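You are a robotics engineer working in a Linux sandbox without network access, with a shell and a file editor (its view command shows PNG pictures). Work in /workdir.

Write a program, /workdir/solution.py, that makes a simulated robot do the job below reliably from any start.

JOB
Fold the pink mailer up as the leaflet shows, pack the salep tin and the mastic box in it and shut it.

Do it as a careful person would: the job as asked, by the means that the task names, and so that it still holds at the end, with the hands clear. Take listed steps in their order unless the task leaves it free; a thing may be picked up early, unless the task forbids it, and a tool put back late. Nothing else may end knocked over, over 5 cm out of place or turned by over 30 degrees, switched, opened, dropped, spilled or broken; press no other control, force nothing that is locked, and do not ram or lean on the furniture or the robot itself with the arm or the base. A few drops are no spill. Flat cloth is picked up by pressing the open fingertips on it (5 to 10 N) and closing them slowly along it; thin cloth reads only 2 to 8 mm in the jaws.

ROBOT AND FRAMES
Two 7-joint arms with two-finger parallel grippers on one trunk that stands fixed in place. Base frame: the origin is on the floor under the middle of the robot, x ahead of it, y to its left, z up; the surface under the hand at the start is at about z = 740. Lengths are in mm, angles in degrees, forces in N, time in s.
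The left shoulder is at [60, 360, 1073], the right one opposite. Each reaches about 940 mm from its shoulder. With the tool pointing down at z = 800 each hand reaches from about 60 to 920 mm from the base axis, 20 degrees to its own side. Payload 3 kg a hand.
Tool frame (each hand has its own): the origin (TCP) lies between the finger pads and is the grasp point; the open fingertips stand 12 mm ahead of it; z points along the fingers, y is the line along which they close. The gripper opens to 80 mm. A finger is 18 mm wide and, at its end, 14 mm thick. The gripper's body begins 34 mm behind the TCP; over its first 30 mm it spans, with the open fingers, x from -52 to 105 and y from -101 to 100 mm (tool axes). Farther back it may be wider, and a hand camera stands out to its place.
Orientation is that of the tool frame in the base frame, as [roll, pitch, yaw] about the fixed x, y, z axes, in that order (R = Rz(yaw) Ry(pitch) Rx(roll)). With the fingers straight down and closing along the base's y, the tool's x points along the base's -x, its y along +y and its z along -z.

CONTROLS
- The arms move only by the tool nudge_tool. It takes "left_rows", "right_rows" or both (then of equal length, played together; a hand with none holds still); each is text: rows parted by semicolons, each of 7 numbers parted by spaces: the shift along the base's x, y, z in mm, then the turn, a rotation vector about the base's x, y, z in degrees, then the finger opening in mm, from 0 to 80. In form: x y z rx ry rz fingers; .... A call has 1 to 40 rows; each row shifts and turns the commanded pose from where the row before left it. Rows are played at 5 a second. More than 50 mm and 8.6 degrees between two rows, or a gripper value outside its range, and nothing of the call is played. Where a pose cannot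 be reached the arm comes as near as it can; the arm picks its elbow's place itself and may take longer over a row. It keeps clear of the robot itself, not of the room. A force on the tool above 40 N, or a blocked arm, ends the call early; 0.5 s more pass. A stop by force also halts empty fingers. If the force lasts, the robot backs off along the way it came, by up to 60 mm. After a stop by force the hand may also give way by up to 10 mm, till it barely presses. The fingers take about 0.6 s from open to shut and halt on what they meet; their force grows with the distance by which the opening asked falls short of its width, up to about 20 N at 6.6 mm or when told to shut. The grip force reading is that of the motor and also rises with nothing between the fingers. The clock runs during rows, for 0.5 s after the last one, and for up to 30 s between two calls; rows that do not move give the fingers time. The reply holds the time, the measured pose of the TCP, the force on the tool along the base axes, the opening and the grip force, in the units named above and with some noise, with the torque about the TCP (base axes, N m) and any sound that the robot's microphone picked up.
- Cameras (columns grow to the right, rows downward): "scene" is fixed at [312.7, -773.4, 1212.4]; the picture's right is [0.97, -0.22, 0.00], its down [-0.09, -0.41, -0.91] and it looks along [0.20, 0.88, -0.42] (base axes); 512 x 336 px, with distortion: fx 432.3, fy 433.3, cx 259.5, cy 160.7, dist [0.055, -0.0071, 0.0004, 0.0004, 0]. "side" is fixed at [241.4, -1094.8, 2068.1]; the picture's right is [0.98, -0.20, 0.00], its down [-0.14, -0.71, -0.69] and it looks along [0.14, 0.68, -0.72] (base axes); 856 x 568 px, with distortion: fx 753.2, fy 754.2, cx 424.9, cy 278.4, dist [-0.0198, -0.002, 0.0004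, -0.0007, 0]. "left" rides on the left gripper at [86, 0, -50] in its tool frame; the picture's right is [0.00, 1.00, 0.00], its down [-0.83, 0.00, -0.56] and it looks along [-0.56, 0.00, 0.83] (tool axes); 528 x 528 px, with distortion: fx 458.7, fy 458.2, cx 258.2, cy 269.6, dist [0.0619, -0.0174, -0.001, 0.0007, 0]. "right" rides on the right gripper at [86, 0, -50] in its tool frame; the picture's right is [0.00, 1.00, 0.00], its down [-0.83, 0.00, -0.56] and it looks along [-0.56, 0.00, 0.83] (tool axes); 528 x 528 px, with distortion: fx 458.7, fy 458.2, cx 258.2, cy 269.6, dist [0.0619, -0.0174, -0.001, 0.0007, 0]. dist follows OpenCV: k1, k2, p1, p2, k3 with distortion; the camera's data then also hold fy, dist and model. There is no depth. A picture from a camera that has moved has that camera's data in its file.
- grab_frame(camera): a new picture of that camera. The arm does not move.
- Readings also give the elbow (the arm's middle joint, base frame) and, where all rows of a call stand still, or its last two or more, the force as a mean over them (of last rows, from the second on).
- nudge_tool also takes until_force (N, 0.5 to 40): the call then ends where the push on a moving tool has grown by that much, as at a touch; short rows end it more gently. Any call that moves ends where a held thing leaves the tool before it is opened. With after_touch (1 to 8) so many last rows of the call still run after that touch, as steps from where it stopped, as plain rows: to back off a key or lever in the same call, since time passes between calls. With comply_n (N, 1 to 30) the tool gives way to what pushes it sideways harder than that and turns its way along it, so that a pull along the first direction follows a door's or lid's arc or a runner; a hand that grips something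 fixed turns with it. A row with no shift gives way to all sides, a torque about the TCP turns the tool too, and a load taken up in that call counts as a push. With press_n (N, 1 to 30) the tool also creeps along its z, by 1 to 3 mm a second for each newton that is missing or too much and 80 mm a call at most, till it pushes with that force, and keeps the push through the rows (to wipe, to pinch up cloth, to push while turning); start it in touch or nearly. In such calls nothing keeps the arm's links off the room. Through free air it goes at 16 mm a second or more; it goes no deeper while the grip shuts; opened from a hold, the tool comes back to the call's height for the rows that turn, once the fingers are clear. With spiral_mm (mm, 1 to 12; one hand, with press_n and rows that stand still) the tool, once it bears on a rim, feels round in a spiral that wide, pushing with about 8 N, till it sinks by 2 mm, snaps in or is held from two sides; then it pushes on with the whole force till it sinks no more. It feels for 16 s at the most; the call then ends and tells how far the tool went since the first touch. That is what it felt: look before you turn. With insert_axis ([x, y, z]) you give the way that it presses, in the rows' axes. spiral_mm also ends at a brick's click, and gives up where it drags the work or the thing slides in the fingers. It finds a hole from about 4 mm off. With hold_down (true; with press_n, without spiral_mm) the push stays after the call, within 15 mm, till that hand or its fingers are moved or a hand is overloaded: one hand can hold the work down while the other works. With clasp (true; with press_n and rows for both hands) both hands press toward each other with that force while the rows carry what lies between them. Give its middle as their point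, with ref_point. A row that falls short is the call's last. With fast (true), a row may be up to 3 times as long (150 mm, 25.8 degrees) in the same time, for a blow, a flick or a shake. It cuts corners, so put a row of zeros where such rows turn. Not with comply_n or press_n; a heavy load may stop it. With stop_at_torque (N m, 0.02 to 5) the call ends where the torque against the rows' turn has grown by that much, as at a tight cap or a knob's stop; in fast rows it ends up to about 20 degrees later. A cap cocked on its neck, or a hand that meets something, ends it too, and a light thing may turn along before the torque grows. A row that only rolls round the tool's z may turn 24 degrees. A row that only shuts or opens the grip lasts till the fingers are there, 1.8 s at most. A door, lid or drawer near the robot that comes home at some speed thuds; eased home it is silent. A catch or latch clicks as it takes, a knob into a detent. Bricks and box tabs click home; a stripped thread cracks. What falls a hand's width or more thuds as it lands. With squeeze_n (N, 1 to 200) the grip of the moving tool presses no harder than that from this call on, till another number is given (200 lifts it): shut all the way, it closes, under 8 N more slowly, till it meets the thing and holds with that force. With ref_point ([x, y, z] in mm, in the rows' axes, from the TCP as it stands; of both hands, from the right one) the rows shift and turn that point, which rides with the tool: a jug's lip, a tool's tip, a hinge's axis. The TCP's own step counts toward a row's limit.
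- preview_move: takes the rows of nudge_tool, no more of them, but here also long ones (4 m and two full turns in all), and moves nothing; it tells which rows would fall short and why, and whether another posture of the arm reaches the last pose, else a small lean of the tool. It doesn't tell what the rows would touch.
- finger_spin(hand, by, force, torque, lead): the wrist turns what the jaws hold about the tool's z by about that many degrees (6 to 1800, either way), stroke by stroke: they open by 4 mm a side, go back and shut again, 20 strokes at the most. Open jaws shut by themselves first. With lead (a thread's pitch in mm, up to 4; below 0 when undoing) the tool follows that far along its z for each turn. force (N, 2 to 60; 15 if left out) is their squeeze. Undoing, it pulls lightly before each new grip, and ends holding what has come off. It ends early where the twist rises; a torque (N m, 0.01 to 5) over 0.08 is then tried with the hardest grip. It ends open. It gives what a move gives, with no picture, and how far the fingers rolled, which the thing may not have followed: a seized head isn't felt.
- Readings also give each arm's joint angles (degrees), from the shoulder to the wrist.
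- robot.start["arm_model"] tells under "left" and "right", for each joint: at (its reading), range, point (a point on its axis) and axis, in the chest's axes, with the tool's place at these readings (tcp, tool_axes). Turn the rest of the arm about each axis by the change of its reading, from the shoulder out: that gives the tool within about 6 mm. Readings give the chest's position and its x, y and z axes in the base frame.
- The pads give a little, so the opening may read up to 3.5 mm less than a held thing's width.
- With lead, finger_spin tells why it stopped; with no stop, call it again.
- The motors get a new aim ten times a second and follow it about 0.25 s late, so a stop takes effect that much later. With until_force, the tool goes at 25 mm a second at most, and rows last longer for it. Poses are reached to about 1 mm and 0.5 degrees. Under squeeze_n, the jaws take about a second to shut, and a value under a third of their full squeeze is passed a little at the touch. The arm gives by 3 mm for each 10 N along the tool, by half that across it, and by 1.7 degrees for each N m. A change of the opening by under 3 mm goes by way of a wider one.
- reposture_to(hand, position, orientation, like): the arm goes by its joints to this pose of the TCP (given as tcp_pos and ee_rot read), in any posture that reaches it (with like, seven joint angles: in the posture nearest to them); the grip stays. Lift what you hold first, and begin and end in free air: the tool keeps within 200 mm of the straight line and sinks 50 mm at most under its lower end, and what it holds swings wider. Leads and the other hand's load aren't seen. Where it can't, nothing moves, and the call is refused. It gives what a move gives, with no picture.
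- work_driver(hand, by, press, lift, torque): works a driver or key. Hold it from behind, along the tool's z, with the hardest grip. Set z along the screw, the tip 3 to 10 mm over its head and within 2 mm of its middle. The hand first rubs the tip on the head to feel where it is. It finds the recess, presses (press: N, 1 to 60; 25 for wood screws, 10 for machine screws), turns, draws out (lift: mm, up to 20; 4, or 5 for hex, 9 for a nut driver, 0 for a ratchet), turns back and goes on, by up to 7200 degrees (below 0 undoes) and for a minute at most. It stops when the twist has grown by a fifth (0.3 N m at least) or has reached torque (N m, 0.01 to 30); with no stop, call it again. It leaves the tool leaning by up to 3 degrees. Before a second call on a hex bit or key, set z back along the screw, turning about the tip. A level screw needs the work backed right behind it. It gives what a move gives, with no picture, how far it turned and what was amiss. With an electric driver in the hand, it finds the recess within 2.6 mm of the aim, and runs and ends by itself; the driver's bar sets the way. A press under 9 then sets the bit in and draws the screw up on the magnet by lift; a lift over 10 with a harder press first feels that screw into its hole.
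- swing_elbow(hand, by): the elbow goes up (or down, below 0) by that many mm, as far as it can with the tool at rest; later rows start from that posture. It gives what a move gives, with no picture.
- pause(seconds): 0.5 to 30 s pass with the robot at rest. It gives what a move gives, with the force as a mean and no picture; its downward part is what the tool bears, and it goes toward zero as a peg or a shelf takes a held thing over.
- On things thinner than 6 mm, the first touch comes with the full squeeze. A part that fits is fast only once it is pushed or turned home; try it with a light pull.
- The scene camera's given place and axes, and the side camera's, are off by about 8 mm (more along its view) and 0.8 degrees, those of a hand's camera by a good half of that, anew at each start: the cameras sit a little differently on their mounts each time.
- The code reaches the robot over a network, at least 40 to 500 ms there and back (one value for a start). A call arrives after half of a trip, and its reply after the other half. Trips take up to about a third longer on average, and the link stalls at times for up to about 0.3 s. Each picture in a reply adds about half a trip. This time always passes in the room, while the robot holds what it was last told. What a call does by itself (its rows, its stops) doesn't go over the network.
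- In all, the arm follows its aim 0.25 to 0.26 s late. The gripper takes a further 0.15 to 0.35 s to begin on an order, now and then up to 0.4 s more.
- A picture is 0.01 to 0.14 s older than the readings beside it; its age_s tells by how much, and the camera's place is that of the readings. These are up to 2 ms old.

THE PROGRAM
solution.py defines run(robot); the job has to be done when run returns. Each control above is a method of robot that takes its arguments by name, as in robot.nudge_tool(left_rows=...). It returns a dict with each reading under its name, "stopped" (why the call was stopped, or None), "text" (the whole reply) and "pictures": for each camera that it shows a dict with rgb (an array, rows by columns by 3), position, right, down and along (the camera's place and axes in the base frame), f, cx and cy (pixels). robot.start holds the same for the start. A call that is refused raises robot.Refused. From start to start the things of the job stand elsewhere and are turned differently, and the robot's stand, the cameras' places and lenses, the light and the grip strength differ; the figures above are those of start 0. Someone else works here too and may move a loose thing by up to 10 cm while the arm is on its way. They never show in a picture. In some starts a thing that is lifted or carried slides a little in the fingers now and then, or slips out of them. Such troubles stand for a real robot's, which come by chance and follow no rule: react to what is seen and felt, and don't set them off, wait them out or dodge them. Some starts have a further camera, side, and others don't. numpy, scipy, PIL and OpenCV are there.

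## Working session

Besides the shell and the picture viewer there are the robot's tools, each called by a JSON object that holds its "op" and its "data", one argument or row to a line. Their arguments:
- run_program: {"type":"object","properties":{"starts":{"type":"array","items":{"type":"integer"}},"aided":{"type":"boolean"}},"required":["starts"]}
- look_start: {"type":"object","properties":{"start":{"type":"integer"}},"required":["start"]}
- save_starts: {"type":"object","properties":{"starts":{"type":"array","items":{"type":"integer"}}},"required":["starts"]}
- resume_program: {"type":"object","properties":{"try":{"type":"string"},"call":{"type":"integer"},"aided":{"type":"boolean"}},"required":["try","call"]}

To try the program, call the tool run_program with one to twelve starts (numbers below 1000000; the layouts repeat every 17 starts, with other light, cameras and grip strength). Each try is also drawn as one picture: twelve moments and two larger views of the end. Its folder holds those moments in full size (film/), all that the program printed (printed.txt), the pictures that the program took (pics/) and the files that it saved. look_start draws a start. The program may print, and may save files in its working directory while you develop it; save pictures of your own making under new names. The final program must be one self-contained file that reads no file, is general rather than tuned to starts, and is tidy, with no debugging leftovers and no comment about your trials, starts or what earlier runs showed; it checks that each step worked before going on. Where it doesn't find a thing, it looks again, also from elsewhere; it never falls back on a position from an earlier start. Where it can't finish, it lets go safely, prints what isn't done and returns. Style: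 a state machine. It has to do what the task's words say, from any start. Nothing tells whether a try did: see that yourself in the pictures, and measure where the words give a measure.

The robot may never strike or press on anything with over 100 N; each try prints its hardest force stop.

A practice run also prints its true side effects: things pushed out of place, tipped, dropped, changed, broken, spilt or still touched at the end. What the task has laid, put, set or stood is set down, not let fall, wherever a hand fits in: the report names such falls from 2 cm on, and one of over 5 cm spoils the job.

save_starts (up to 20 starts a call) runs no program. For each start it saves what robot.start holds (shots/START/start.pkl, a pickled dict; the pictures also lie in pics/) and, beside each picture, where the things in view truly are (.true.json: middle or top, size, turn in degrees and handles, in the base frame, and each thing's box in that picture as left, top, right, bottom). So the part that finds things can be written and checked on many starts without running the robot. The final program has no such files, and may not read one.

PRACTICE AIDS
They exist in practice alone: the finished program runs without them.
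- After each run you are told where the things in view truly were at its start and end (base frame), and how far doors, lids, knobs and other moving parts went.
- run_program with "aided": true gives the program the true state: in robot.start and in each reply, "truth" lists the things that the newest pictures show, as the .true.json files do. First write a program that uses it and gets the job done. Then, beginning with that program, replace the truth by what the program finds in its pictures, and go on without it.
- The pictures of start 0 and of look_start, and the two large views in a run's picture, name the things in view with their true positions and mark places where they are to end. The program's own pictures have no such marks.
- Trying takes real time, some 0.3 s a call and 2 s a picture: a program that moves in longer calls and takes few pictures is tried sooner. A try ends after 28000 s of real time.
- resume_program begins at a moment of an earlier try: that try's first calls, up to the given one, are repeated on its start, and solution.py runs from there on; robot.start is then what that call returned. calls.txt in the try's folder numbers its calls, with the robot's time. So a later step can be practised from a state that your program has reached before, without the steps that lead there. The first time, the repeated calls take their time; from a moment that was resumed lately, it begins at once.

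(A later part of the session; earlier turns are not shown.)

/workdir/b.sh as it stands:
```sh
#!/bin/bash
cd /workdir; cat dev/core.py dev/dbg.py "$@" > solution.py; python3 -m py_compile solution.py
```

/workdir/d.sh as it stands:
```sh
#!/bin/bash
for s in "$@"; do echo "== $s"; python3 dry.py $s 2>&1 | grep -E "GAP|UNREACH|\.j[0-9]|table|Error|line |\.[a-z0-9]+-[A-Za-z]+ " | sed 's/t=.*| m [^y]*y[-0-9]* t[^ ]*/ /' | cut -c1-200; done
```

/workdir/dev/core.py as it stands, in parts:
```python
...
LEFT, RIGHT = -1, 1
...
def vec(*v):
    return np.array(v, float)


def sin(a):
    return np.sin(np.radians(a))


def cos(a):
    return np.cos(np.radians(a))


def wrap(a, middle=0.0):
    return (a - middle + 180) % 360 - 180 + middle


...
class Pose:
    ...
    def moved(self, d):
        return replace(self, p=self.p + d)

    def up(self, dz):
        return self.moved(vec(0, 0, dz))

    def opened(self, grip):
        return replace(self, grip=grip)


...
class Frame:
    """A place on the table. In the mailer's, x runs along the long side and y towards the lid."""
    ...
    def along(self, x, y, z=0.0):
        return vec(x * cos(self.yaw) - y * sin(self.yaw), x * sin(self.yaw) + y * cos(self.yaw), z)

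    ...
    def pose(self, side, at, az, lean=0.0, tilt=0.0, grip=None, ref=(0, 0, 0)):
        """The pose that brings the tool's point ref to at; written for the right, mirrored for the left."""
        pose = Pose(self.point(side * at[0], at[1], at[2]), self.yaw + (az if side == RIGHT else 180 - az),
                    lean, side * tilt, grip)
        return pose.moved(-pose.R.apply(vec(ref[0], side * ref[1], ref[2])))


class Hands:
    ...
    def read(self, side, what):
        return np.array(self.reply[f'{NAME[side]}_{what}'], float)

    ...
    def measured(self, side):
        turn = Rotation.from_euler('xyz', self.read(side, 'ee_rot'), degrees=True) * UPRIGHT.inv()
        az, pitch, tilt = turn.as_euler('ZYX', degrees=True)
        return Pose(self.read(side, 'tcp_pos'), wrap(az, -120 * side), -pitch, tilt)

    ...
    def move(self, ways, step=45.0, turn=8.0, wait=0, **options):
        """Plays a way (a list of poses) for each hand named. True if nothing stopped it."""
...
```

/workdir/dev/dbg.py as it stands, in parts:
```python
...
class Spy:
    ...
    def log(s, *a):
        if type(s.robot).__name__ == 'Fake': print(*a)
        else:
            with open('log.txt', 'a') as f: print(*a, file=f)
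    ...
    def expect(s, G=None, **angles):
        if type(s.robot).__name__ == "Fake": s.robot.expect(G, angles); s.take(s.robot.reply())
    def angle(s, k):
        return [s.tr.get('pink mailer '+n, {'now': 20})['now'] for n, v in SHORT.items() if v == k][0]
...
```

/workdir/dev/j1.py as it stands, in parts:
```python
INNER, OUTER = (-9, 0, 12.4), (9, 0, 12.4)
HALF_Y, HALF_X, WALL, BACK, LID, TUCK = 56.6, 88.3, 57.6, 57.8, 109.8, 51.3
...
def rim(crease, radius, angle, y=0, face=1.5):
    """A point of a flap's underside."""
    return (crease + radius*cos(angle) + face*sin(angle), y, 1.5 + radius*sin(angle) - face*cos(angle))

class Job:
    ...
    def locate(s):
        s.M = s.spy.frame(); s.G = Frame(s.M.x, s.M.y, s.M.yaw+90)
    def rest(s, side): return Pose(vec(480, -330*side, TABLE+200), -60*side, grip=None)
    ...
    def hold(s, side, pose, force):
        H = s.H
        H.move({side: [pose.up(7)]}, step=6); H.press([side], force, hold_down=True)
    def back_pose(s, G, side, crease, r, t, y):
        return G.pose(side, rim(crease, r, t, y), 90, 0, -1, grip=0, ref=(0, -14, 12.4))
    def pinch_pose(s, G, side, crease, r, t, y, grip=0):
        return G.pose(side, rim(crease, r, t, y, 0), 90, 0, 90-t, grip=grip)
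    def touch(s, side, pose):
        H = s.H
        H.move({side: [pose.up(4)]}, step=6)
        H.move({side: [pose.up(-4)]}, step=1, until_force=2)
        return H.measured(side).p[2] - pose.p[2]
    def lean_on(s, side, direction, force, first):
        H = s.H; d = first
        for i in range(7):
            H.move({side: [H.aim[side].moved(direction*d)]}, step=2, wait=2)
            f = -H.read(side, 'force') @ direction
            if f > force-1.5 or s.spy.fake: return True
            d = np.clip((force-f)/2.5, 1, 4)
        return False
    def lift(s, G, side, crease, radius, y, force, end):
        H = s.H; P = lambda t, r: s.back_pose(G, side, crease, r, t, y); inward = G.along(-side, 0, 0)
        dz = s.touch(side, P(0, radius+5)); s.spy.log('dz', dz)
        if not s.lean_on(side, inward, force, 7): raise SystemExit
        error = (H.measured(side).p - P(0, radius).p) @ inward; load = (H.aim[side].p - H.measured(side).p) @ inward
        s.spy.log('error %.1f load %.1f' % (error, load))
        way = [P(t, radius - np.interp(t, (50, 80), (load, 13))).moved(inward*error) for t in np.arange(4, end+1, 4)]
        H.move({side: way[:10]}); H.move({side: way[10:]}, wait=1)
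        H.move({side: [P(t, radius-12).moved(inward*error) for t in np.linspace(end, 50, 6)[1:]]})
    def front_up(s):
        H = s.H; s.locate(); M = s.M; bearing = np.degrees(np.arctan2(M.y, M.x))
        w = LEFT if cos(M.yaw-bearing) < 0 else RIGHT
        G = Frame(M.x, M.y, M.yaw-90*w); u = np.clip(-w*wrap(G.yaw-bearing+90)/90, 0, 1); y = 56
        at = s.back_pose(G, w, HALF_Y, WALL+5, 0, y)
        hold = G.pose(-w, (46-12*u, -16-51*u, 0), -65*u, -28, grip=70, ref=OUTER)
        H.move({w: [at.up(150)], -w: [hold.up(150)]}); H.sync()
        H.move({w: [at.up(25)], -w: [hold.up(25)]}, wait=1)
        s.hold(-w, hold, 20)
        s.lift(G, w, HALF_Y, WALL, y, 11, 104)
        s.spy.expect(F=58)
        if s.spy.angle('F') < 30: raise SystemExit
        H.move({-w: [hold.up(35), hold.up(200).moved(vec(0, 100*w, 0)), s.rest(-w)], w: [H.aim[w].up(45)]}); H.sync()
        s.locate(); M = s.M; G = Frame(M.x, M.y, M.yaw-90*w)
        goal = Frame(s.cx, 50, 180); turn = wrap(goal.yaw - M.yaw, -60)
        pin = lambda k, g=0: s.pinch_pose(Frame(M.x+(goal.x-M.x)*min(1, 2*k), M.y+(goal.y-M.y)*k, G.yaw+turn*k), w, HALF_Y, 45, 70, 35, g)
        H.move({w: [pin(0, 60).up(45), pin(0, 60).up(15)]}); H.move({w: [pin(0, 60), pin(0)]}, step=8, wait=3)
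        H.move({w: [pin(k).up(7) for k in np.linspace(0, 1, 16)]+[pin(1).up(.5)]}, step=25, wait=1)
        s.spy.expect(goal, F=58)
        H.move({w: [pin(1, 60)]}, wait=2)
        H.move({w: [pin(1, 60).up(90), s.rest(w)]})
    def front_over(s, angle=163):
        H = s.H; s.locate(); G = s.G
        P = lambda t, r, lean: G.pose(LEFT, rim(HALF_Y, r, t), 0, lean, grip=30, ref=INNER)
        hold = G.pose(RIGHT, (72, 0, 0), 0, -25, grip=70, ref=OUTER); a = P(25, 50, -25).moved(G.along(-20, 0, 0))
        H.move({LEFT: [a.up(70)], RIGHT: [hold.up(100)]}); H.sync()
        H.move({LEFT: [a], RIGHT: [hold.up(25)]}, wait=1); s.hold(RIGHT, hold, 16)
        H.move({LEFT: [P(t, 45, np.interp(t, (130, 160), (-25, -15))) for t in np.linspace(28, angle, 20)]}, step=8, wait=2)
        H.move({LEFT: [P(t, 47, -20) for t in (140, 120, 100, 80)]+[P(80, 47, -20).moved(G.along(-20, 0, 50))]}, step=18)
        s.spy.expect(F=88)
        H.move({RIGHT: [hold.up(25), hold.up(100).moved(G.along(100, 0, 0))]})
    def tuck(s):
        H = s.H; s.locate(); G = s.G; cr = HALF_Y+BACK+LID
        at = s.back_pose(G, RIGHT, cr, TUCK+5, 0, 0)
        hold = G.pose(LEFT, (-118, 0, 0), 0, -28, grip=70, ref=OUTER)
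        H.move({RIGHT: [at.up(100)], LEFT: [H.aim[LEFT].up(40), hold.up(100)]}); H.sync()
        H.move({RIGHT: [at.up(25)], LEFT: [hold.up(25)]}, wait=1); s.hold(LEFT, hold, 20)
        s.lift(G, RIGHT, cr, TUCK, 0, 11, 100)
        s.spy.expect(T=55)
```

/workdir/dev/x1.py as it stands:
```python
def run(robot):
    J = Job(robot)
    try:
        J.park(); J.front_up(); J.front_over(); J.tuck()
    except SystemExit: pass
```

```bash
cd /workdir; python3 - <<'EOF'
s = open('dev/j1.py').read()
a = s.index('    def lift(s'); b = s.index('    def front_up')
s = s[:a] + '''    def lift(s, G, side, crease, radius, y, force=10, end=72):
        H = s.H; P = lambda t, r: s.back_pose(G, side, crease, r, t, y); inward = G.along(-side, 0, 0)
        dz = s.touch(side, P(0, radius+5))
        if not s.lean_on(side, inward, force, 7): raise SystemExit
        error = (H.measured(side).p - P(0, radius).p) @ inward; load = (H.aim[side].p - H.measured(side).p) @ inward
        s.spy.log('dz %.1f error %.1f load %.1f' % (dz, error, load))
        error = min(error, 0) + max(error-1, 0)
        H.move({side: [P(t, radius-load).moved(inward*error) for t in np.arange(4, 37, 4)]}, wait=1)
        pad = lambda t, r, depth, tilt, g: G.pose(side, rim(crease, r, t, y), 90, 0, tilt, grip=g, ref=(0, g/2, 12.4-depth)).moved(inward*error)
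        H.move({side: [P(33, radius+8).moved(inward*error), P(40, radius+14).moved(inward*error)]}, step=15)
        H.move({side: [pad(15, radius+10, -25, 14, 70)]}, wait=1)
        H.move({side: [pad(15, radius+9, 11, 14, 70)]}, step=10)
        at = lambda t, a, b: np.interp(t, (35, end), (a, b))
        H.move({side: [pad(t, radius-at(t, 4, 0), at(t, 9, 24), at(t, 14, 90-end), at(t, 70, 6)) for t in np.linspace(16, end, 15)]}, step=8, wait=1)
        H.move({side: [s.pinch_pose(G, side, crease, radius-11.6, end, y).moved(inward*error)]}, wait=3)
        return error
''' + s[b:]
a = s.index("        s.lift(G, w, HALF_Y"); b = s.index('    def front_over')
s = s[:a] + '''        s.lift(G, w, HALF_Y, WALL, y)
        s.spy.expect(F=72)
        if s.spy.angle('F') < 30: raise SystemExit
        H.move({-w: [hold.up(35), hold.up(200).moved(vec(0, 100*w, 0)), s.rest(-w)]})
        s.locate(); M = s.M; G = Frame(M.x, M.y, M.yaw-90*w)
        goal = Frame(s.cx, 50, 180); turn = wrap(goal.yaw - M.yaw, -60)
        pin = lambda k, g=0: s.pinch_pose(Frame(M.x+(goal.x-M.x)*min(1, 2*k), M.y+(goal.y-M.y)*k, G.yaw+turn*k), w, HALF_Y, 46, 72, y, g)
        H.move({w: [pin(k).up(7) for k in np.linspace(0, 1, 16)]+[pin(1).up(.5)]}, step=25, wait=1)
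        s.spy.expect(goal, F=36)
        H.move({w: [pin(1, 70)]}, wait=2)
        H.move({w: [pin(1, 70).up(90), s.rest(w)]})
''' + s[b:]
s = s.replace("s.hold(-w, hold, 20)", "s.hold(-w, hold, 25)").replace("y = 56", "y = 45").replace("angle=163", "angle=150").replace("P(t, 45, np.interp(t, (130, 160), (-25, -15)))", "P(t, 47, -25)").replace("(140, 120, 100, 80)]+[P(80,", "(130, 110, 90, 70)]+[P(70,").replace("s.spy.expect(F=88)", "s.spy.expect(F=75)").replace("np.linspace(28, angle, 20)", "np.linspace(25, angle, 20)").replace("a = P(25, 50, -25)", "a = P(22, 50, -25)")
a = s.index("        s.lift(G, RIGHT, cr, TUCK")
s = s[:a] + '''        e = s.lift(G, RIGHT, cr, TUCK, 0)
        s.spy.expect(T=72)
        s.locate(); G = s.G
        base = G.pose(LEFT, (24, 0, 0), 0, -15, grip=70, ref=OUTER).moved(G.along(0, 0, 0))
        base = G.pose(LEFT, (36, 0, 0), 0, -15, grip=70, ref=OUTER)
        H.move({LEFT: [hold.up(30), hold.up(60), base.up(75).moved(G.along(-18, 0, 0))]}); H.aim[LEFT] = H.measured(LEFT).opened(70)
        H.move({LEFT: [base.up(22).moved(G.along(-4, 0, 0))]}, wait=1); s.hold(LEFT, base, 22)
        def grip(b, l, tau, g=0, slack=0):
            p = vec(HALF_Y, 1.5) + BACK*vec(cos(b), sin(b)) + (LID-slack)*vec(cos(b+l), sin(b+l)) + (TUCK-11.6)*vec(cos(tau), sin(tau))
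            return G.pose(RIGHT, (p[0], 0, p[1]), 90, 0, 90-tau, grip=g)
        for b in (30, 60, 88):
            H.move({RIGHT: [grip(t, 0, 72, slack=1) for t in np.linspace(b-30, b, 4)[1:]]}, step=20); s.spy.expect(B=b, T=72-b)
        H.move({RIGHT: [grip(t, 0, 72, slack=1) for t in np.linspace(88, 28, 7)[1:]]}, step=20); s.spy.expect(B=28, T=44)
        last = (28, 0)
        for b, l in ((50, -30), (90, -70), (120, -100), (146, -126)):
            H.move({RIGHT: [grip(*(vec(*last)+k*(vec(b, l)-vec(*last))), 72) for k in (.25, .5, .75, 1)]}, step=10, wait=1); last = (b, l); s.spy.expect(B=b, LID=l, T=72-b-l)
        H.move({RIGHT: [grip(b, l, 72) for b, l in ((125, -108), (100, -87), (76, -66))]}, step=12, wait=1); s.spy.expect(B=75, LID=-66, T=60)
        H.move({RIGHT: [grip(76, -66, 72, 50)]}, wait=2)
        H.move({RIGHT: [grip(76, -66, 72, 50).up(50)], LEFT: [base.up(30).moved(G.along(-4, 0, 0)), base.up(90).moved(G.along(-18, 0, 0))]})
'''
open('dev/j1.py','w').write(s)
EOF
./b.sh dev/j1.py dev/x1.py; ./d.sh $(seq 0 16)
```

```text
== 0
#7 front_up:259   l.j4=171@11
#8 front_up:260   l.j4=172@0
#16 lift:247   l.j4=170@0
== 1
== 2
== 3
== 4
== 5
== 6
#14 lift:244   GAP -27 l.hub/r.hub@9
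#15 lift:246   GAP -21 l.hub/r.hub@1
#16 lift:247   GAP -21 l.hub/r.hub@0
#17 lift:248   GAP -27 l.hub/r.hub@3
#18 lift:250   GAP -44 l.hub/r.hub@6
#19 lift:251   GAP -29 l.hub/r.hub@3
== 7
== 8
== 9
== 10
== 11
== 12
#7 front_up:259   r.j4=170@9
#8 front_up:260   r.j4=170@0
== 13
== 14
== 15
== 16
```

```bash
cd /workdir; python3 - <<'EOF'
s = open('dev/j1.py').read()
s = s.replace("u = np.clip(-w*wrap(G.yaw-bearing+90)/90, 0, 1); y = 45", "u = np.clip(-w*wrap(G.yaw-bearing+90)/90, -1, 1); y = 45*np.sign(u)")
s = s.replace("(46-12*u, -16-51*u, 0)", "(46-12*abs(u), -10*np.sign(u)-51*u, 0)")
open('dev/j1.py','w').write(s)
EOF
./b.sh dev/j1.py dev/x1.py; ./d.sh $(seq 0 16)
```

```text
== 0
#7 front_up:259   l.j4=171@11
#8 front_up:260   l.j4=172@0
#16 lift:247   l.j4=170@0
== 1
== 2
#12 lift:250   GAP 17 l.slab/r.block@3
== 3
== 4
== 5
== 6
#18 lift:250   l.j7=-205@16
#19 lift:251   l.j7=-206@3
== 7
== 8
#18 lift:250   GAP 18 r.slab/l.block@3
== 9
== 10
== 11
== 12
#7 front_up:259   r.j4=170@10
#8 front_up:260   r.j4=170@0
== 13
== 14
#24 lift:250   r.j7=-205@16
#25 lift:251   r.j7=-206@3
== 15
#24 lift:250   GAP 18 r.block/l.slab@0
== 16
```

{"op": "run_program", "data": {
  "starts": [6,14,12],
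  "aided": true
}}

```text
start 6: the program ran to its end; ended at 121 s after 60 calls; force stops 1, the hardest at 40 N; side effects: none; picture: runs/033_start6/film.png
truly, at the start (base frame, mm): pink mailer middle [534.0, -22.0, 741.0], turned 150.0 degrees; salep tin middle [535.0, 218.0, 748.0], turned 93.0 degrees; pink mailer inside top [532.0, -25.0, 743.0], turned 150.0 degrees; mastic box middle [455.0, -439.0, 748.0], turned 58.0 degrees; pink mailer right front ear middle [481.0, 106.0, 741.0], turned to -0.0 degrees (shut 90.0, open 0.0); pink mailer front wall middle [577.0, 52.0, 741.0], turned to 0.0 degrees (shut 90.0, open 0.0); pink mailer right outer wall middle [432.0, 37.0, 741.0], turned to -0.0 degrees (shut 90.0, open 0.0); pink mailer right wall top middle [404.0, 53.0, 741.0], turned to 0.0 degrees (shut 90.0, open 0.0); pink mailer right inner wall middle [377.0, 69.0, 741.0], turned to 0.0 degrees (shut 90.0, open 0.0); pink mailer tuck flap middle [408.0, -238.0, 741.0], turned to -0.0 degrees (shut 90.0, open 0.0); pink mailer left lid wing middle [533.0, -219.0, 741.0], turned to 0.0 degrees (shut 90.0, open 0.0); pink mailer lid middle [449.0, -168.0, 741.0], turned to -0.0 degrees (shut 90.0, open 0.0); pink mailer left front ear middle [671.0, -4.0, 741.0], turned to -0.0 degrees (shut 90.0, open 0.0); pink mailer right back ear middle [397.0, -40.0, 741.0], turned to 0.0 degrees (shut 90.0, open 0.0); pink mailer left back ear middle [586.0, -150.0, 741.0], turned to 0.0 degrees (shut 90.0, open 0.0); pink mailer back wall middle [491.0, -96.0, 741.0], turned to -0.0 degrees (shut 90.0, open 0.0)
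truly, at the end (base frame, mm): pink mailer middle [486.0, 31.0, 742.0], turned -179.0 degrees; salep tin middle [483.0, 351.0, 748.0], turned -180.0 degrees; pink mailer inside top [486.0, 27.0, 743.0], turned -179.0 degrees; mastic box middle [455.0, -439.0, 748.0], turned 58.0 degrees; pink mailer front wall middle [484.0, 96.0, 769.0], turned to 72.3 degrees (shut 90.0, open 0.0); pink mailer left front ear middle [594.0, 98.0, 768.0], turned to -0.5 degrees (shut 90.0, open 0.0); pink mailer right front ear middle [375.0, 94.0, 768.0], turned to -0.5 degrees (shut 90.0, open 0.0); pink mailer left outer wall middle [603.0, 33.0, 742.0], turned to 0.0 degrees (shut 90.0, open 0.0); pink mailer right outer wall middle [368.0, 28.0, 742.0], turned to 0.0 degrees (shut 90.0, open 0.0); pink mailer lid middle [489.0, -139.0, 742.0], turned to 0.0 degrees (shut 90.0, open 0.0); pink mailer back wall middle [487.0, -55.0, 742.0], turned to -0.0 degrees (shut 90.0, open 0.0); pink mailer tuck flap middle [490.0, -219.0, 742.0], turned to -0.0 degrees (shut 90.0, open 0.0); pink mailer left wall top middle [636.0, 33.0, 742.0], turned to -0.0 degrees (shut 90.0, open 0.0); pink mailer right wall top middle [336.0, 28.0, 742.0], turned to -0.0 degrees (shut 90.0, open 0.0); pink mailer left lid wing middle [587.0, -138.0, 742.0], turned to 0.3 degrees (shut 90.0, open 0.0); pink mailer right lid wing middle [391.0, -142.0, 742.0], turned to 0.3 degrees (shut 90.0, open 0.0)
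truly, parts that move: pink mailer right front ear turns from 90 (shut) to 0 (open) degrees: -0 at the start, -8.1 to -0 on the way, -0.5 at the end; pink mailer front wall turns from 90 (shut) to 0 (open) degrees: 0 at the start, 0 to 141.4 on the way, 72.3 at the end; pink mailer right outer wall turns from 90 (shut) to 0 (open) degrees: -0 at the start, -0 to 0.2 on the way, 0 at the end; pink mailer right wall top turns from 90 (shut) to 0 (open) degrees: 0 at the start, 0 to 0 on the way, -0 at the end; pink mailer right inner wall turns from 90 (shut) to 0 (open) degrees: 0 at the start, 0 to 0 on the way, -0 at the end; pink mailer tuck flap turns from 90 (shut) to 0 (open) degrees: -0 at the start, -0 to 9.3 on the way, -0 at the end; pink mailer left lid wing turns from 90 (shut) to 0 (open) degrees: 0 at the start, 0 to 0.3 on the way, 0.3 at the end; pink mailer lid turns from 90 (shut) to 0 (open) degrees: -0 at the start, -0.1 to 6.8 on the way, 0 at the end

start 14: the program ran to its end; ended at 56 s after 26 calls; force stops 1, the hardest at 40 N; side effects: parcel is still touched; picture: runs/033_start14/film.png
truly, at the start (base frame, mm): pink mailer middle [600.0, -2.0, 741.0], turned 30.0 degrees; salep tin middle [677.0, 289.0, 748.0], turned 65.0 degrees; pink mailer inside top [598.0, 1.0, 743.0], turned 30.0 degrees; mastic box middle [685.0, -333.0, 748.0], turned 76.0 degrees; pink mailer tuck flap middle [474.0, 213.0, 741.0], turned to -0.0 degrees (shut 90.0, open 0.0); pink mailer right lid wing middle [599.0, 194.0, 741.0], turned to 0.0 degrees (shut 90.0, open 0.0); pink mailer lid middle [515.0, 144.0, 741.0], turned to -0.0 degrees (shut 90.0, open 0.0); pink mailer left front ear middle [547.0, -130.0, 741.0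], turned to -0.0 degrees (shut 90.0, open 0.0); pink mailer right back ear middle [652.0, 125.0, 741.0], turned to 0.0 degrees (shut 90.0, open 0.0); pink mailer left lid wing middle [429.0, 96.0, 741.0], turned to 0.0 degrees (shut 90.0, open 0.0); pink mailer back wall middle [557.0, 72.0, 741.0], turned to -0.0 degrees (shut 90.0, open 0.0); pink mailer front wall middle [642.0, -76.0, 741.0], turned to 0.0 degrees (shut 90.0, open 0.0); pink mailer left outer wall middle [498.0, -61.0, 741.0], turned to -0.0 degrees (shut 90.0, open 0.0); pink mailer left wall top middle [470.0, -78.0, 741.0], turned to -0.0 degrees (shut 90.0, open 0.0); pink mailer left inner wall middle [442.0, -94.0, 741.0], turned to -0.0 degrees (shut 90.0, open 0.0); pink mailer left back ear middle [462.0, 15.0, 741.0], turned to 0.0 degrees (shut 90.0, open 0.0)
truly, at the end (base frame, mm): pink mailer middle [588.0, 33.0, 741.0], turned 19.0 degrees; salep tin middle [600.0, 350.0, 748.0], turned 0.0 degrees; pink mailer inside top [587.0, 37.0, 743.0], turned 19.0 degrees; mastic box middle [663.0, -340.0, 748.0], turned 80.0 degrees; pink mailer front wall middle [615.0, -47.0, 747.0], turned to 10.8 degrees (shut 90.0, open 0.0); pink mailer back wall middle [561.0, 115.0, 742.0], turned to 0.1 degrees (shut 90.0, open 0.0); pink mailer left front ear middle [511.0, -81.0, 747.0], turned to -0.0 degrees (shut 90.0, open 0.0); pink mailer right outer wall middle [699.0, 71.0, 742.0], turned to 0.1 degrees (shut 90.0, open 0.0); pink mailer right back ear middle [665.0, 148.0, 742.0], turned to 0.7 degrees (shut 90.0, open 0.0); pink mailer right front ear middle [719.0, -11.0, 747.0], turned to 0.0 degrees (shut 90.0, open 0.0); pink mailer right wall top middle [730.0, 81.0, 742.0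], turned to -0.1 degrees (shut 90.0, open 0.0); pink mailer left outer wall middle [477.0, -4.0, 742.0], turned to 0.2 degrees (shut 90.0, open 0.0); pink mailer left back ear middle [457.0, 78.0, 742.0], turned to 0.2 degrees (shut 90.0, open 0.0); pink mailer right inner wall middle [760.0, 91.0, 742.0], turned to -0.1 degrees (shut 90.0, open 0.0); pink mailer lid middle [534.0, 194.0, 742.0], turned to -0.1 degrees (shut 90.0, open 0.0); pink mailer left wall top middle [446.0, -14.0, 742.0], turned to -0.0 degrees (shut 90.0, open 0.0)
truly, parts that move: pink mailer tuck flap turns from 90 (shut) to 0 (open) degrees: -0 at the start, -0 to -0 on the way, -0 at the end; pink mailer right lid wing turns from 90 (shut) to 0 (open) degrees: 0 at the start, 0 to 0.8 on the way, 0.8 at the end; pink mailer lid turns from 90 (shut) to 0 (open) degrees: -0 at the start, -0.1 to -0 on the way, -0.1 at the end; pink mailer left front ear turns from 90 (shut) to 0 (open) degrees: -0 at the start, -0 to -0 on the way, -0 at the end; pink mailer right back ear turns from 90 (shut) to 0 (open) degrees: 0 at the start, 0 to 0.8 on the way, 0.7 at the end; pink mailer left lid wing turns from 90 (shut) to 0 (open) degrees: 0 at the start, 0 to 0 on the way, 0 at the end; pink mailer back wall turns from 90 (shut) to 0 (open) degrees: -0 at the start, -0 to 2.9 on the way, 0.1 at the end; pink mailer front wall turns from 90 (shut) to 0 (open) degrees: 0 at the start, 0 to 32 on the way, 10.8 at the end

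start 12: the program ran to its end; ended at 42 s after 22 calls; force stops 0; side effects: parcel is still touched; parcel back is still touched; picture: runs/033_start12/film.png
truly, at the start (base frame, mm): pink mailer middle [462.0, -149.0, 741.0], turned -94.0 degrees; salep tin middle [428.0, 313.0, 748.0], turned -166.0 degrees; pink mailer inside top [466.0, -149.0, 743.0], turned -94.0 degrees; mastic box middle [364.0, -468.0, 748.0], turned -57.0 degrees; pink mailer right wall top middle [452.0, -298.0, 741.0], turned to 0.0 degrees (shut 90.0, open 0.0); pink mailer right inner wall middle [450.0, -330.0, 741.0], turned to 0.0 degrees (shut 90.0, open 0.0); pink mailer right outer wall middle [454.0, -266.0, 741.0], turned to -0.0 degrees (shut 90.0, open 0.0); pink mailer right front ear middle [371.0, -253.0, 741.0], turned to -0.0 degrees (shut 90.0, open 0.0); pink mailer right back ear middle [539.0, -264.0, 741.0], turned to 0.0 degrees (shut 90.0, open 0.0); pink mailer front wall middle [377.0, -143.0, 741.0], turned to 0.0 degrees (shut 90.0, open 0.0); pink mailer back wall middle [548.0, -154.0, 741.0], turned to -0.0 degrees (shut 90.0, open 0.0); pink mailer right lid wing middle [626.0, -258.0, 741.0], turned to 0.0 degrees (shut 90.0, open 0.0); pink mailer lid middle [631.0, -160.0, 741.0], turned to -0.0 degrees (shut 90.0, open 0.0); pink mailer left lid wing middle [639.0, -62.0, 741.0], turned to 0.0 degrees (shut 90.0, open 0.0); pink mailer left front ear middle [386.0, -33.0, 741.0], turned to -0.0 degrees (shut 90.0, open 0.0); pink mailer left back ear middle [554.0, -45.0, 741.0], turned to 0.0 degrees (shut 90.0, open 0.0)
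truly, at the end (base frame, mm): pink mailer middle [465.0, -150.0, 741.0], turned -93.0 degrees; salep tin middle [479.0, 349.0, 748.0], turned -180.0 degrees; pink mailer inside top [469.0, -150.0, 743.0], turned -93.0 degrees; mastic box middle [364.0, -468.0, 748.0], turned -57.0 degrees; pink mailer front wall middle [380.0, -145.0, 742.0], turned to 0.1 degrees (shut 90.0, open 0.0); pink mailer back wall middle [551.0, -154.0, 741.0], turned to 0.0 degrees (shut 90.0, open 0.0); pink mailer left outer wall middle [472.0, -32.0, 742.0], turned to 0.0 degrees (shut 90.0, open 0.0); pink mailer left back ear middle [555.0, -45.0, 742.0], turned to 0.0 degrees (shut 90.0, open 0.0); pink mailer right front ear middle [375.0, -254.0, 742.0], turned to 0.0 degrees (shut 90.0, open 0.0); pink mailer left wall top middle [474.0, 0.0, 742.0], turned to -0.0 degrees (shut 90.0, open 0.0); pink mailer right outer wall middle [458.0, -267.0, 742.0], turned to -0.0 degrees (shut 90.0, open 0.0); pink mailer left front ear middle [387.0, -35.0, 742.0], turned to 0.0 degrees (shut 90.0, open 0.0); pink mailer right wall top middle [457.0, -299.0, 742.0], turned to -0.0 degrees (shut 90.0, open 0.0); pink mailer left inner wall middle [475.0, 32.0, 742.0], turned to -0.0 degrees (shut 90.0, open 0.0); pink mailer left lid wing middle [641.0, -61.0, 742.0], turned to 0.0 degrees (shut 90.0, open 0.0); pink mailer lid middle [634.0, -159.0, 742.0], turned to 0.0 degrees (shut 90.0, open 0.0)
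truly, parts that move: pink mailer right wall top turns from 90 (shut) to 0 (open) degrees: 0 at the start, 0 to 0 on the way, -0 at the end; pink mailer right inner wall turns from 90 (shut) to 0 (open) degrees: 0 at the start, 0 to 0 on the way, 0 at the end; pink mailer right outer wall turns from 90 (shut) to 0 (open) degrees: -0 at the start, -0 to -0 on the way, -0 at the end; pink mailer right front ear turns from 90 (shut) to 0 (open) degrees: -0 at the start, -0 to -0 on the way, 0 at the end; pink mailer right back ear turns from 90 (shut) to 0 (open) degrees: 0 at the start, 0 to 0 on the way, 0 at the end; pink mailer front wall turns from 90 (shut) to 0 (open) degrees: 0 at the start, 0 to 0.1 on the way, 0.1 at the end; pink mailer back wall turns from 90 (shut) to 0 (open) degrees: -0 at the start, -0 to -0 on the way, 0 at the end; pink mailer right lid wing turns from 90 (shut) to 0 (open) degrees: 0 at the start, 0 to 0 on the way, 0 at the end
```

```bash
cd /workdir; cat > l.sh <<'EOF'
#!/bin/bash
# l.sh RUN_START from to
awk -v a=${2:-0} -v b=${3:-9999} '/^#/{n=substr($1,2)+0} n>=a && n<=b' runs/$1*/log.txt | sed -E 's/stopped in row ([0-9]+) \((.)[a-z ]*\): the force on the tool passed.*/STOP row \1 \2/; s/stopped in row ([0-9]+) \((.)[a-z ]*\): the force on the tool changed.*/touch \1/; s/ +/ /g; s/#([0-9]+) ([a-z_]+):[0-9]+ t=[0-9]+/\1 \2/; s/\| \|/|/; s/ 74[12] y/ y/; s/ t0 / /; s/\.[0-9] ?\|/ |/' | cut -c1-${W:-190}
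EOF
for s in 6 14 12; do echo == $s; ./l.sh 033_start$s 12 99 | grep -v -E "hold|touch|park|lean_on"; done
```

```text
== 6
dz 0.2 error 1.1 load 4.3
15 lift L[45.9 -118.5 43.8] f[4.6 -6.4 -0.2] g0 | F=31 | m 534 -22 y150 
16 lift L[44.2 -124.7 58.6] f[1.9 0.7 0.0] g0 | F=10 | m 534 -22 y150 
17 lift L[44.8 -96.2 61.3] f[-0.2 -0.1 -0.4] g69 | F=10 | m 534 -22 y150 
18 lift L[45.1 -88.4 26.8] f[0.3 0.2 0.1] g69 | F=10 | m 534 -22 y150 
19 lift L[42.8 -72.9 45.6] f[0.3 -3.3 -1.5] g6 | F=68 | m 533 -23 y151 
20 lift L[42.7 -72.5 45.7] f[-2.1 -0.1 -0.3] g2 | F=70 | m 533 -23 y151 
21 front_up R[-107.0 291.3 190.1] f[0.1 -0.3 -0.4] g69 | F=71 | m 533 -22 y150 
22 front_up L[43.6 -71.7 45.8] f[-0.6 0.1 2.4] g2 | F=71 | m 483 49 y180 
23 front_up L[43.4 -90.2 45.3] f[0.0 0.2 -1.2] g69 | F=39 | m 483 31 y-179 
24 front_up L[-2.4 -299.2 199.5] f[-0.1 0.0 0.4] g69 | F=39 | m 483 31 y-179 
25 front_over L[-1.2 -135.7 96.1] f[-0.4 -0.3 0.0] g29.3 R[0.9 67.4 104.2] f[0.9 -0.1 -0.1] g69 | F=39 | m 483 31 y-179 
26 front_over L[1.6 -136.9 26.5] f[-0.3 0.0 -0.5] g29.3 R[-1.4 69.6 42.4] f[-0.7 0.0 -0.2] g69 | F=39 | m 483 31 y-179 
29 front_over L[-0.6 -37.8 36.4] f[2.2 -13.2 5.4] g29 | F=141 lfe=-8 rfe=-8 | m 484 28 y-179 
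30 front_over L[1.8 -109.2 104.3] f[-0.4 -0.5 0.2] g29 | F=72 | m 484 29 y-179 
31 front_over R[-3.5 167.7 108.9] f[-0.2 -0.1 0.2] g69 | F=72 | m 484 29 y-179 
32 tuck L[0.9 119.6 113.2] f[0.1 0.2 -0.1] g69.7 R[-2.9 295.5 105.1] f[-0.7 1.0 0.4] g0 | F=72 | m 484 29 y-179 
33 tuck L[2.4 120.2 40.7] f[0.4 -0.7 -1.3] g69.7 R[0.7 295.0 36.1] f[-0.1 -0.1 0.2] g0 | F=72 | m 484 29 y-179 
dz 0.1 error -0.0 load 3.5
40 lift R[2.1 284.7 39.2] f[-0.4 16.5 1.6] g0 | F=72 LID=7 T=9 | m 485 30 y-179 
41 lift R[1.8 288.0 43.9] f[0.2 0.2 0.4] g0 | F=72 | m 484 30 y-179 STOP row 2 l
42 lift R[3.1 260.9 60.4] f[-0.4 -0.1 -0.4] g70 | F=72 | m 485 31 y-179 
43 lift R[3.1 251.0 24.4] f[0.7 0.4 -0.1] g70 | F=72 | m 485 31 y-179 
44 lift R[3.2 236.6 39.7] f[-0.8 -0.1 0.5] g5 | F=72 | m 485 31 y-179 
45 lift R[3.2 238.1 39.2] f[0.1 -0.1 -0.6] g0 | F=72 | m 485 31 y-179 
46 tuck L[-1.0 -50.1 88.6] f[0.2 0.5 -0.5] g69 | F=72 | m 485 31 y-179 
47 tuck L[-1.5 -35.1 37.2] f[0.4 0.4 -0.1] g69 | F=72 | m 485 31 y-179 
50 tuck R[0.3 213.3 124.0] f[0.0 0.4 0.2] g0 | F=72 | m 485 31 y-179 
51 tuck R[-0.3 151.4 184.5] f[0.2 -0.8 -0.3] g0 | F=72 | m 485 31 y-179 
52 tuck R[0.2 74.6 205.7] f[-0.6 0.3 0.0] g0 | F=72 | m 485 31 y-179 
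53 tuck R[-1.2 215.0 117.5] f[0.8 0.2 0.5] g0 | F=72 | m 485 30 y-179 
54 tuck R[0.2 207.3 120.7] f[0.0 0.3 -0.6] g0 | F=72 | m 485 30 y-179 
55 tuck R[1.3 169.7 134.6] f[0.6 1.1 0.3] g0 | F=72 | m 486 30 y-179 
56 tuck R[0.6 140.8 127.0] f[-0.4 -0.7 0.3] g0 | F=72 | m 486 30 y-179 
57 tuck R[0.9 123.4 108.9] f[0.1 -0.5 -0.6] g0 | F=72 | m 486 30 y-179 
58 tuck R[0.8 188.4 114.5] f[0.4 -0.0 -0.9] g0 | F=72 | m 486 30 y-179 
59 tuck R[1.3 188.6 114.3] f[0.2 0.3 -0.8] g49 | F=72 | m 486 30 y-179 
60 tuck L[0.2 -49.6 94.6] f[0.3 -0.6 -0.2] g69.7 R[0.3 189.1 164.1] f[-1.6 -0.2 -0.2] g49 | F=72 | m 486 31 y-179 
== 14
13 front_up L[24.3 40.4 165.1] f[0.7 0.6 0.1] g69.8 R[-45.6 -132.5 161.2] f[0.4 -0.0 0.6] g0 | m 600 -2 y30 
14 front_up L[26.7 39.1 39.4] f[-0.4 0.3 -0.7] g69.8 R[-45.0 -134.2 38.9] f[-0.5 -0.3 0.4] g0 | m 600 -2 y30 
dz -0.0 error 0.3 load 3.3
21 lift R[-45.9 -118.6 43.8] f[-0.6 -7.0 -1.0] g0 | F=32 | m 600 -2 y30 
22 lift R[-45.1 -127.3 58.1] f[0.5 0.5 -0.1] g0 | F=10 | m 600 -2 y30 
23 lift R[-44.6 -96.8 61.0] f[-0.3 0.3 -0.5] g70 | F=10 | m 600 -2 y30 
24 lift R[-44.8 -87.4 27.0] f[0.7 -1.1 0.1] g70 | F=10 | m 600 -2 y30 
25 lift R[-44.9 -84.0 42.3] f[-0.5 -2.2 -1.6] g54 | F=21 B=3 | m 600 3 745 y28 t3 STOP row 9 l
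26 lift R[-30.2 -115.2 47.3] f[-0.5 -0.3 -0.3] g0 | F=11 | m 588 33 y19 
== 12
dz -0.0 error 4.3 load 2.2
17 lift R[42.2 -115.7 45.2] f[-0.4 -0.1 0.4] g0 | m 465 -150 y-93 
18 lift R[42.2 -125.7 58.2] f[0.0 -0.4 0.4] g0 | m 465 -150 y-93 
19 lift R[42.3 -97.3 61.8] f[0.1 0.1 -0.4] g70 | m 465 -150 y-93 
20 lift R[42.9 -87.9 26.8] f[-0.1 0.6 0.9] g70 | m 465 -150 y-93 
21 lift R[43.3 -70.5 45.7] f[0.8 -0.5 -1.1] g6 | m 465 -150 y-93 
22 lift R[42.9 -71.4 45.3] f[-0.1 -0.4 0.4] g0 | m 465 -150 y-93 
```

```bash
cd /workdir; ./l.sh 033_start12 9 17; ./l.sh 033_start14 15 20;  sed -n 1,200p dev/model.py | cut -c1-260
```

```text
9 hold L[-52.4 34.0 22.9] f[0.1 -0.5 0.1] g69 | m 462 -149 y-94 
10 hold L[-52.1 34.4 17.6] f[-5.0 -8.2 24.5] g70 | m 462 -149 y-94 
11 touch R[45.3 -134.5 16.1] f[0.1 -0.2 0.1] g0 | m 462 -149 y-94 
12 touch R[45.1 -135.1 12.6] f[0.4 1.1 1.7] g0 | m 462 -149 y-94 touch 5
13 lean_on R[44.7 -128.3 13.0] f[-0.3 -0.8 0.2] g0 | m 462 -149 y-94 
14 lean_on R[45.2 -127.2 13.3] f[1.5 -5.3 4.3] g0 | m 463 -149 y-94 
15 lean_on R[44.4 -127.3 13.0] f[1.5 -7.9 5.2] g0 | m 464 -149 y-94 
16 lean_on R[44.3 -127.2 13.0] f[0.7 -8.9 4.8] g0 | m 465 -149 y-93 
dz -0.0 error 4.3 load 2.2
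17 lift R[42.2 -115.7 45.2] f[-0.4 -0.1 0.4] g0 | m 465 -150 y-93 
15 hold L[26.6 40.0 22.1] f[-0.4 0.0 -0.1] g69 | m 600 -2 y30 
16 hold L[26.7 40.7 17.6] f[-5.5 6.4 25.6] g69 | m 600 -3 y30 
17 touch R[-44.6 -132.4 18.2] f[0.1 0.0 0.7] g0 | m 600 -3 y30 
18 touch R[-44.5 -132.1 12.6] f[0.6 0.4 3.1] g0 | m 600 -3 y30 touch 8
19 lean_on R[-44.8 -127.1 12.5] f[-0.2 -5.9 1.9] g0 | m 600 -3 y30 
20 lean_on R[-44.9 -126.8 12.6] f[0.5 -8.6 1.8] g0 | m 600 -3 y30 
dz -0.0 error 0.3 load 3.3
"""Offline model: arm kinematics, hand shape, mailer panels, clearances, drawing."""
import numpy as np, pickle, cv2
from scipy.spatial.transform import Rotation as Rot
AM = pickle.load(open('/workdir/shots/0/start.pkl','rb'))['arm_model']
def rodr(a, t):
    K = np.array([[0,-a[2],a[1]],[a[2],0,-a[0]],[-a[1],a[0],0]]); return np.eye(3)+np.sin(t)*K+(1-np.cos(t))*K@K
class Arm:
    def __init__(s, h):
        m = AM[h]; s.at = np.radians(m['at']); s.rng = np.radians(m['range']); s.P = np.array(m['point'])+[0,0,1073]
        s.ax = np.array(m['axis']); s.ax /= np.linalg.norm(s.ax,axis=1)[:,None]
        s.tcp = np.array(m['tcp'])+[0,0,1073]; s.R0 = np.array(m['tool_axes']).T
        s.nom = np.radians([0,0,0,125,0,55,0.]); s.h = h
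    def fk(s, q):
        R = np.eye(3); t = np.zeros(3); P = []; X = []
        for i in range(7):
            P.append(R@s.P[i]+t); X.append(R@s.ax[i])
            Ri = rodr(s.ax[i], q[i]-s.at[i]); t = t+R@(s.P[i]-Ri@s.P[i]); R = R@Ri
        return R@s.tcp+t, R@s.R0, np.array(P), np.array(X)
    def ik(s, p, R, q=None, it=60):
        q = s.at.copy() if q is None else q.copy()
        for k in range(it):
            p0, R0, P, X = s.fk(q)
            e = np.r_[(p-p0)/300, Rot.from_matrix(R@R0.T).as_rotvec()]
            J = np.vstack([np.cross(X, p0-P).T/300, X.T]); n = np.linalg.norm(e)
            if n > 0.3: e *= 0.3/n
            Ji = J.T@np.linalg.inv(J@J.T+1e-4*np.eye(6))
            pull = (s.nom-q)*np.array([.2,0,1,0,.15,0,0])*(0.25 if k < it-8 else 0)
            dq = Ji@e+(np.eye(7)-Ji@J)@pull
            q = np.clip(q+dq, s.rng[:,0], s.rng[:,1])
            if n < 1e-4 and np.abs(dq).max() < 3e-3: break
        p0, R0, P, X = s.fk(q)
        return q, np.linalg.norm(p-p0), np.degrees(Rot.from_matrix(R@R0.T).magnitude())
ARMS = {h: Arm(h) for h in ('left','right')}
def boxes(g):
    B = [('slab',(0,0,-67),(20,102,33)), ('block',(-42,0,-62.5),(12,20,18.5)), ('cam',(90,0,-64),(16,14,16)), ('stick',(50,0,-85),(30,5,14)), ('bump',(0,-45,-128),(22,50,22))]
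    for s in (1,-1):
        B += [('tip',(0,s*(g/2+7),2.7),(9,7,9.7)), ('shank',(0,s*(g/2+13),-14),(10,7,7)), ('shank',(0,s*(g/2+17),-27),(10.5,10,7))]
    return B
def box_pts(c, h, d=6):
    ax = [np.linspace(-h[i],h[i],max(2,int(2*h[i]/d)+1)) for i in range(3)]
    G = np.stack(np.meshgrid(*ax,indexing='ij'),-1).reshape(-1,3)
    return G[(np.abs(np.abs(G)-h)<1e-6).any(1)]+c
def box_sdf(P, c, h):
    d = np.abs(P-c)-h; return np.linalg.norm(np.maximum(d,0),axis=1)+np.minimum(d.max(1),0)
def seg_sdf(P, a, b, r):
    t = np.clip((P-a)@(b-a)/max((b-a)@(b-a),1e-9),0,1); return np.linalg.norm(P-a-t[:,None]*(b-a),axis=1)-r
class Hand:
    def __init__(s, h, p, R, g, q=None, exact=False):
        s.h, s.p, s.R, s.g = h, np.array(p,float), R.as_matrix(), g
        s.q, s.ep, s.er = (q, 0, 0) if exact else ARMS[h].ik(s.p, s.R, q); _,_,P,X = ARMS[h].fk(s.q)
        T = lambda v: s.R@np.array(v,float)+s.p
        f = X[4]*np.sign(X[4]@(P[5]-P[3])); W = P[4]+f*(f@(P[5]-P[4])); a = X[5]*(1 if h == 'right' else -1)
        s.caps = [('l7',T([0,0,-145]),T([0,0,-250]),45), ('l6',W-a*5,W+a*25,46), ('l6',W,T([0,0,-207]),44), ('hub',W+a*75,W+a*85,48), ('fore',W+a*88,W+a*75-f*190,34), ('fore',W+a*20-f*230,W-f*370,56), ('upper',P[0],P[3],65)]
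        s.B = boxes(g)
    def sdf(s, P):
        L = (P-s.p)@s.R
        D = [box_sdf(L,np.array(c),np.array(h)) for n,c,h in s.B]+[seg_sdf(P,a,b,r) for n,a,b,r in s.caps]
        D = np.array(D); i,j = np.unravel_index(D.argmin(),D.shape); return D[i,j], ([b[0] for b in s.B]+[c[0] for c in s.caps])[i], j
    def part_dist(s, P):
        L = (P-s.p)@s.R; out = {}
        for n,c,h in s.B: out[n] = min(out.get(n,1e9), box_sdf(L,np.array(c),np.array(h)).min())
        for n,a,b,r in s.caps: out[n] = min(out.get(n,1e9), seg_sdf(P,a,b,r).min())
        return out
    def lowest(s, edge=0):
        T = lambda P: np.minimum(box_sdf(P,np.array([edge+500,0,700]),np.array([500,900,40])), box_sdf(P,np.array([0,0,700]),np.array([165,900,40]))).min()
        out = [(T(box_pts(np.array(c),np.array(h),8)@s.R.T+s.p),n) for n,c,h in s.B if n not in ('tip','shank')]+[(T(np.linspace(a,b,8))-r,n) for n,a,b,r in s.caps]
        return min(out)
def hand_gap(a, b):
    best = (1e9,)
    for u,v in ((a,b),(b,a)):
        for n,c,h in u.B:
            d,m,_ = v.sdf(box_pts(np.array(c),np.array(h),10)@u.R.T+u.p); best = min(best,(d,u.h[0]+'.'+n,v.h[0]+'.'+m))
        for n,p,q,r in u.caps:
            d,m,_ = v.sdf(np.linspace(p,q,20)); best = min(best,(d-r,u.h[0]+'.'+n,v.h[0]+'.'+m))
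    return best
# panels: name -> (parent, hinge point, hinge axis, polygon) in the flat blank's frame
def panels():
    P = {'base': (None,None,None,[(-88.3,-56.6),(88.3,-56.6),(88.3,56.6),(-88.3,56.6)]),
         'F': ('base',(0,-56.6),(-1,0),[(-85,-56.6),(85,-56.6),(85,-114.2),(-85,-114.2)]),
         'B': ('base',(0,56.6),(1,0),[(-85,56.6),(85,56.6),(85,114.4),(-85,114.4)]),
         'LID': ('B',(0,114.4),(1,0),[(-77,114.4),(77,114.4),(77,224.2),(-77,224.2)]),
         'T': ('LID',(0,224.2),(1,0),[(-72.3,224.2),(72.3,224.2),(72.3,254),(66,269),(50,275.5),(-50,275.5),(-66,269),(-72.3,254)])}
    for k,s in (('l',-1),('r',1)):
        m = lambda pts,t=1: [(s*x,t*y) for x,y in pts]
        ear = [(85,58.7),(134,58.7),(137,62),(137,96),(113,110),(85,112)]
        P[k+'fe'] = ('F',(s*85,0),(0,-s),m(ear,-1)); P[k+'be'] = ('B',(s*85,0),(0,-s),m(ear))
        P[k+'o'] = ('base',(s*88.3,0),(0,-s),m([(88.3,-57.5),(146.4,-57.5),(146.4,57.5),(88.3,57.5)]))
        P[k+'t'] = (k+'o',(s*146.4,0),(0,-s),m([(146.4,-53.5),(153.1,-53.3),(153.1,53.3),(146.4,53.5)]))
        P[k+'i'] = (k+'t',(s*153.1,0),(0,-s),m([(153.1,-53.3),(208.5,-50.3),(208.5,50.3),(153.1,53.3)]))
        P[k+'w'] = ('LID',(s*77,0),(0,-s),m([(77,117.5),(92,122),(110,139),(125.8,164),(125.8,201),(77,217)]))
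    return P
PAN = panels()
def fold(ang):
    T = {}
    for n,(par,pt,ax,poly) in PAN.items():
        if par is None: T[n] = (np.eye(3),np.array([0,0,1.5])); continue
        R,t = T[par]; Ri = rodr(np.array([*ax,0.]),np.radians(ang.get(n,0))); c = np.array([*pt,0.])
        T[n] = (R@Ri, t+R@(c-Ri@c))
    return T
_PTS = {}
for n,v in PAN.items():
    poly = np.array(v[3],np.float32); lo,hi = poly.min(0),poly.max(0)
    g = [(x,y) for x in np.arange(lo[0],hi[0],5) for y in np.arange(lo[1],hi[1],5) if cv2.pointPolygonTest(poly,(float(x),float(y)),False)>=0]
    for a,b in zip(poly,np.roll(poly,-1,0)): g += list(np.linspace(a,b,int(np.linalg.norm(a-b)/3)+2))
    _PTS[n] = np.c_[np.array(g),np.zeros(len(g))]
class Scene:
    def __init__(s, o=(520,0,740), yaw=-90, edge=0):
        s.edge = edge
        s.o = np.array(o,float); s.Q = Rot.from_euler('z',yaw,degrees=True); s.q = {'left':None,'right':None}
    def check(s, ang, hands, tag='', lim=12, draw=None):
        T = fold(ang); H = {}
        for h,(p,R,g) in hands.items():
            H[h] = Hand(h, s.o+s.Q.apply(np.array(p,float)), s.Q*R, g, s.q[h]); s.q[h] = H[h].q
        out = tag
        if len(H) == 2: d = hand_gap(H['left'],H['right']); out += ' gap %.0f %s/%s' % d
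        for h,a in H.items():
            out += ' | %s' % h[0]
            mg = np.degrees(np.minimum(a.q-ARMS[h].rng[:,0],ARMS[h].rng[:,1]-a.q))
            if a.ep > 1 or a.er > .5: out += ' UNREACH %.0f %.0f' % (a.ep,a.er)
            if mg.min() < 15: out += ' j%d@%.0f' % (mg.argmin()+1, np.degrees(a.q[mg.argmin()]))
            lo = a.lowest(s.edge)
            if lo[0] < lim: out += ' table:%s %.0f' % (lo[1],lo[0])
            for n,(R,t) in T.items():
                for part,d in a.part_dist(s.o+s.Q.apply(_PTS[n]@R.T+t)).items():
                    if d-1.5 < (lim if part not in ('tip','shank') else 3): out += ' %s-%s %.0f' % (part,n,d-1.5)
        print(out); s.last = (T,H)
        if draw is not None: draw.append(s.draw(tag))
        return H
    def draw(s, tag='', views=((1,0,0,0,0,1),(0,1,0,0,0,1),(1,0,0,0,1,0)), sc=0.8):
        T,H = s.last; ims = []
        for v in views:
            im = np.full((340,440,3),255,np.uint8); M = np.array(v,float).reshape(2,3); c0 = np.array([220,320 if v[5] else 200])
            px = lambda P: np.round(c0+(np.atleast_2d(P)@M.T)*[sc,-sc]).astype(np.int32)
            L = lambda P: s.Q.inv().apply(P-s.o)
            if v[5]: cv2.line(im,(0,320),(440,320),(150,150,150))
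            for h,a in H.items():
                col = (0,120,255) if h=='left' else (0,150,0)
                for n,c,hh in a.B: cv2.polylines(im,[cv2.convexHull(px(L(box_pts(np.array(c),np.array(hh),500)@a.R.T+a.p)))],True,col)
                for n,p,q,r in a.caps[:4]:
                    u = np.linspace(0,6.28,20); C = np.c_[np.cos(u),np.sin(u)]*r*sc
                    cv2.polylines(im,[cv2.convexHull(np.vstack([px(L(p))+C,px(L(q))+C]).astype(np.int32))],True,tuple(int(x*.4+150) for x in col))
            for n,(R,t) in T.items(): cv2.polylines(im,[px(np.c_[np.array(PAN[n][3]),np.zeros(len(PAN[n][3]))]@R.T+t)],True,(220,0,80))
            cv2.putText(im,tag,(4,14),0,.45,(0,0,0)); ims.append(im)
        return np.hstack(ims)
```

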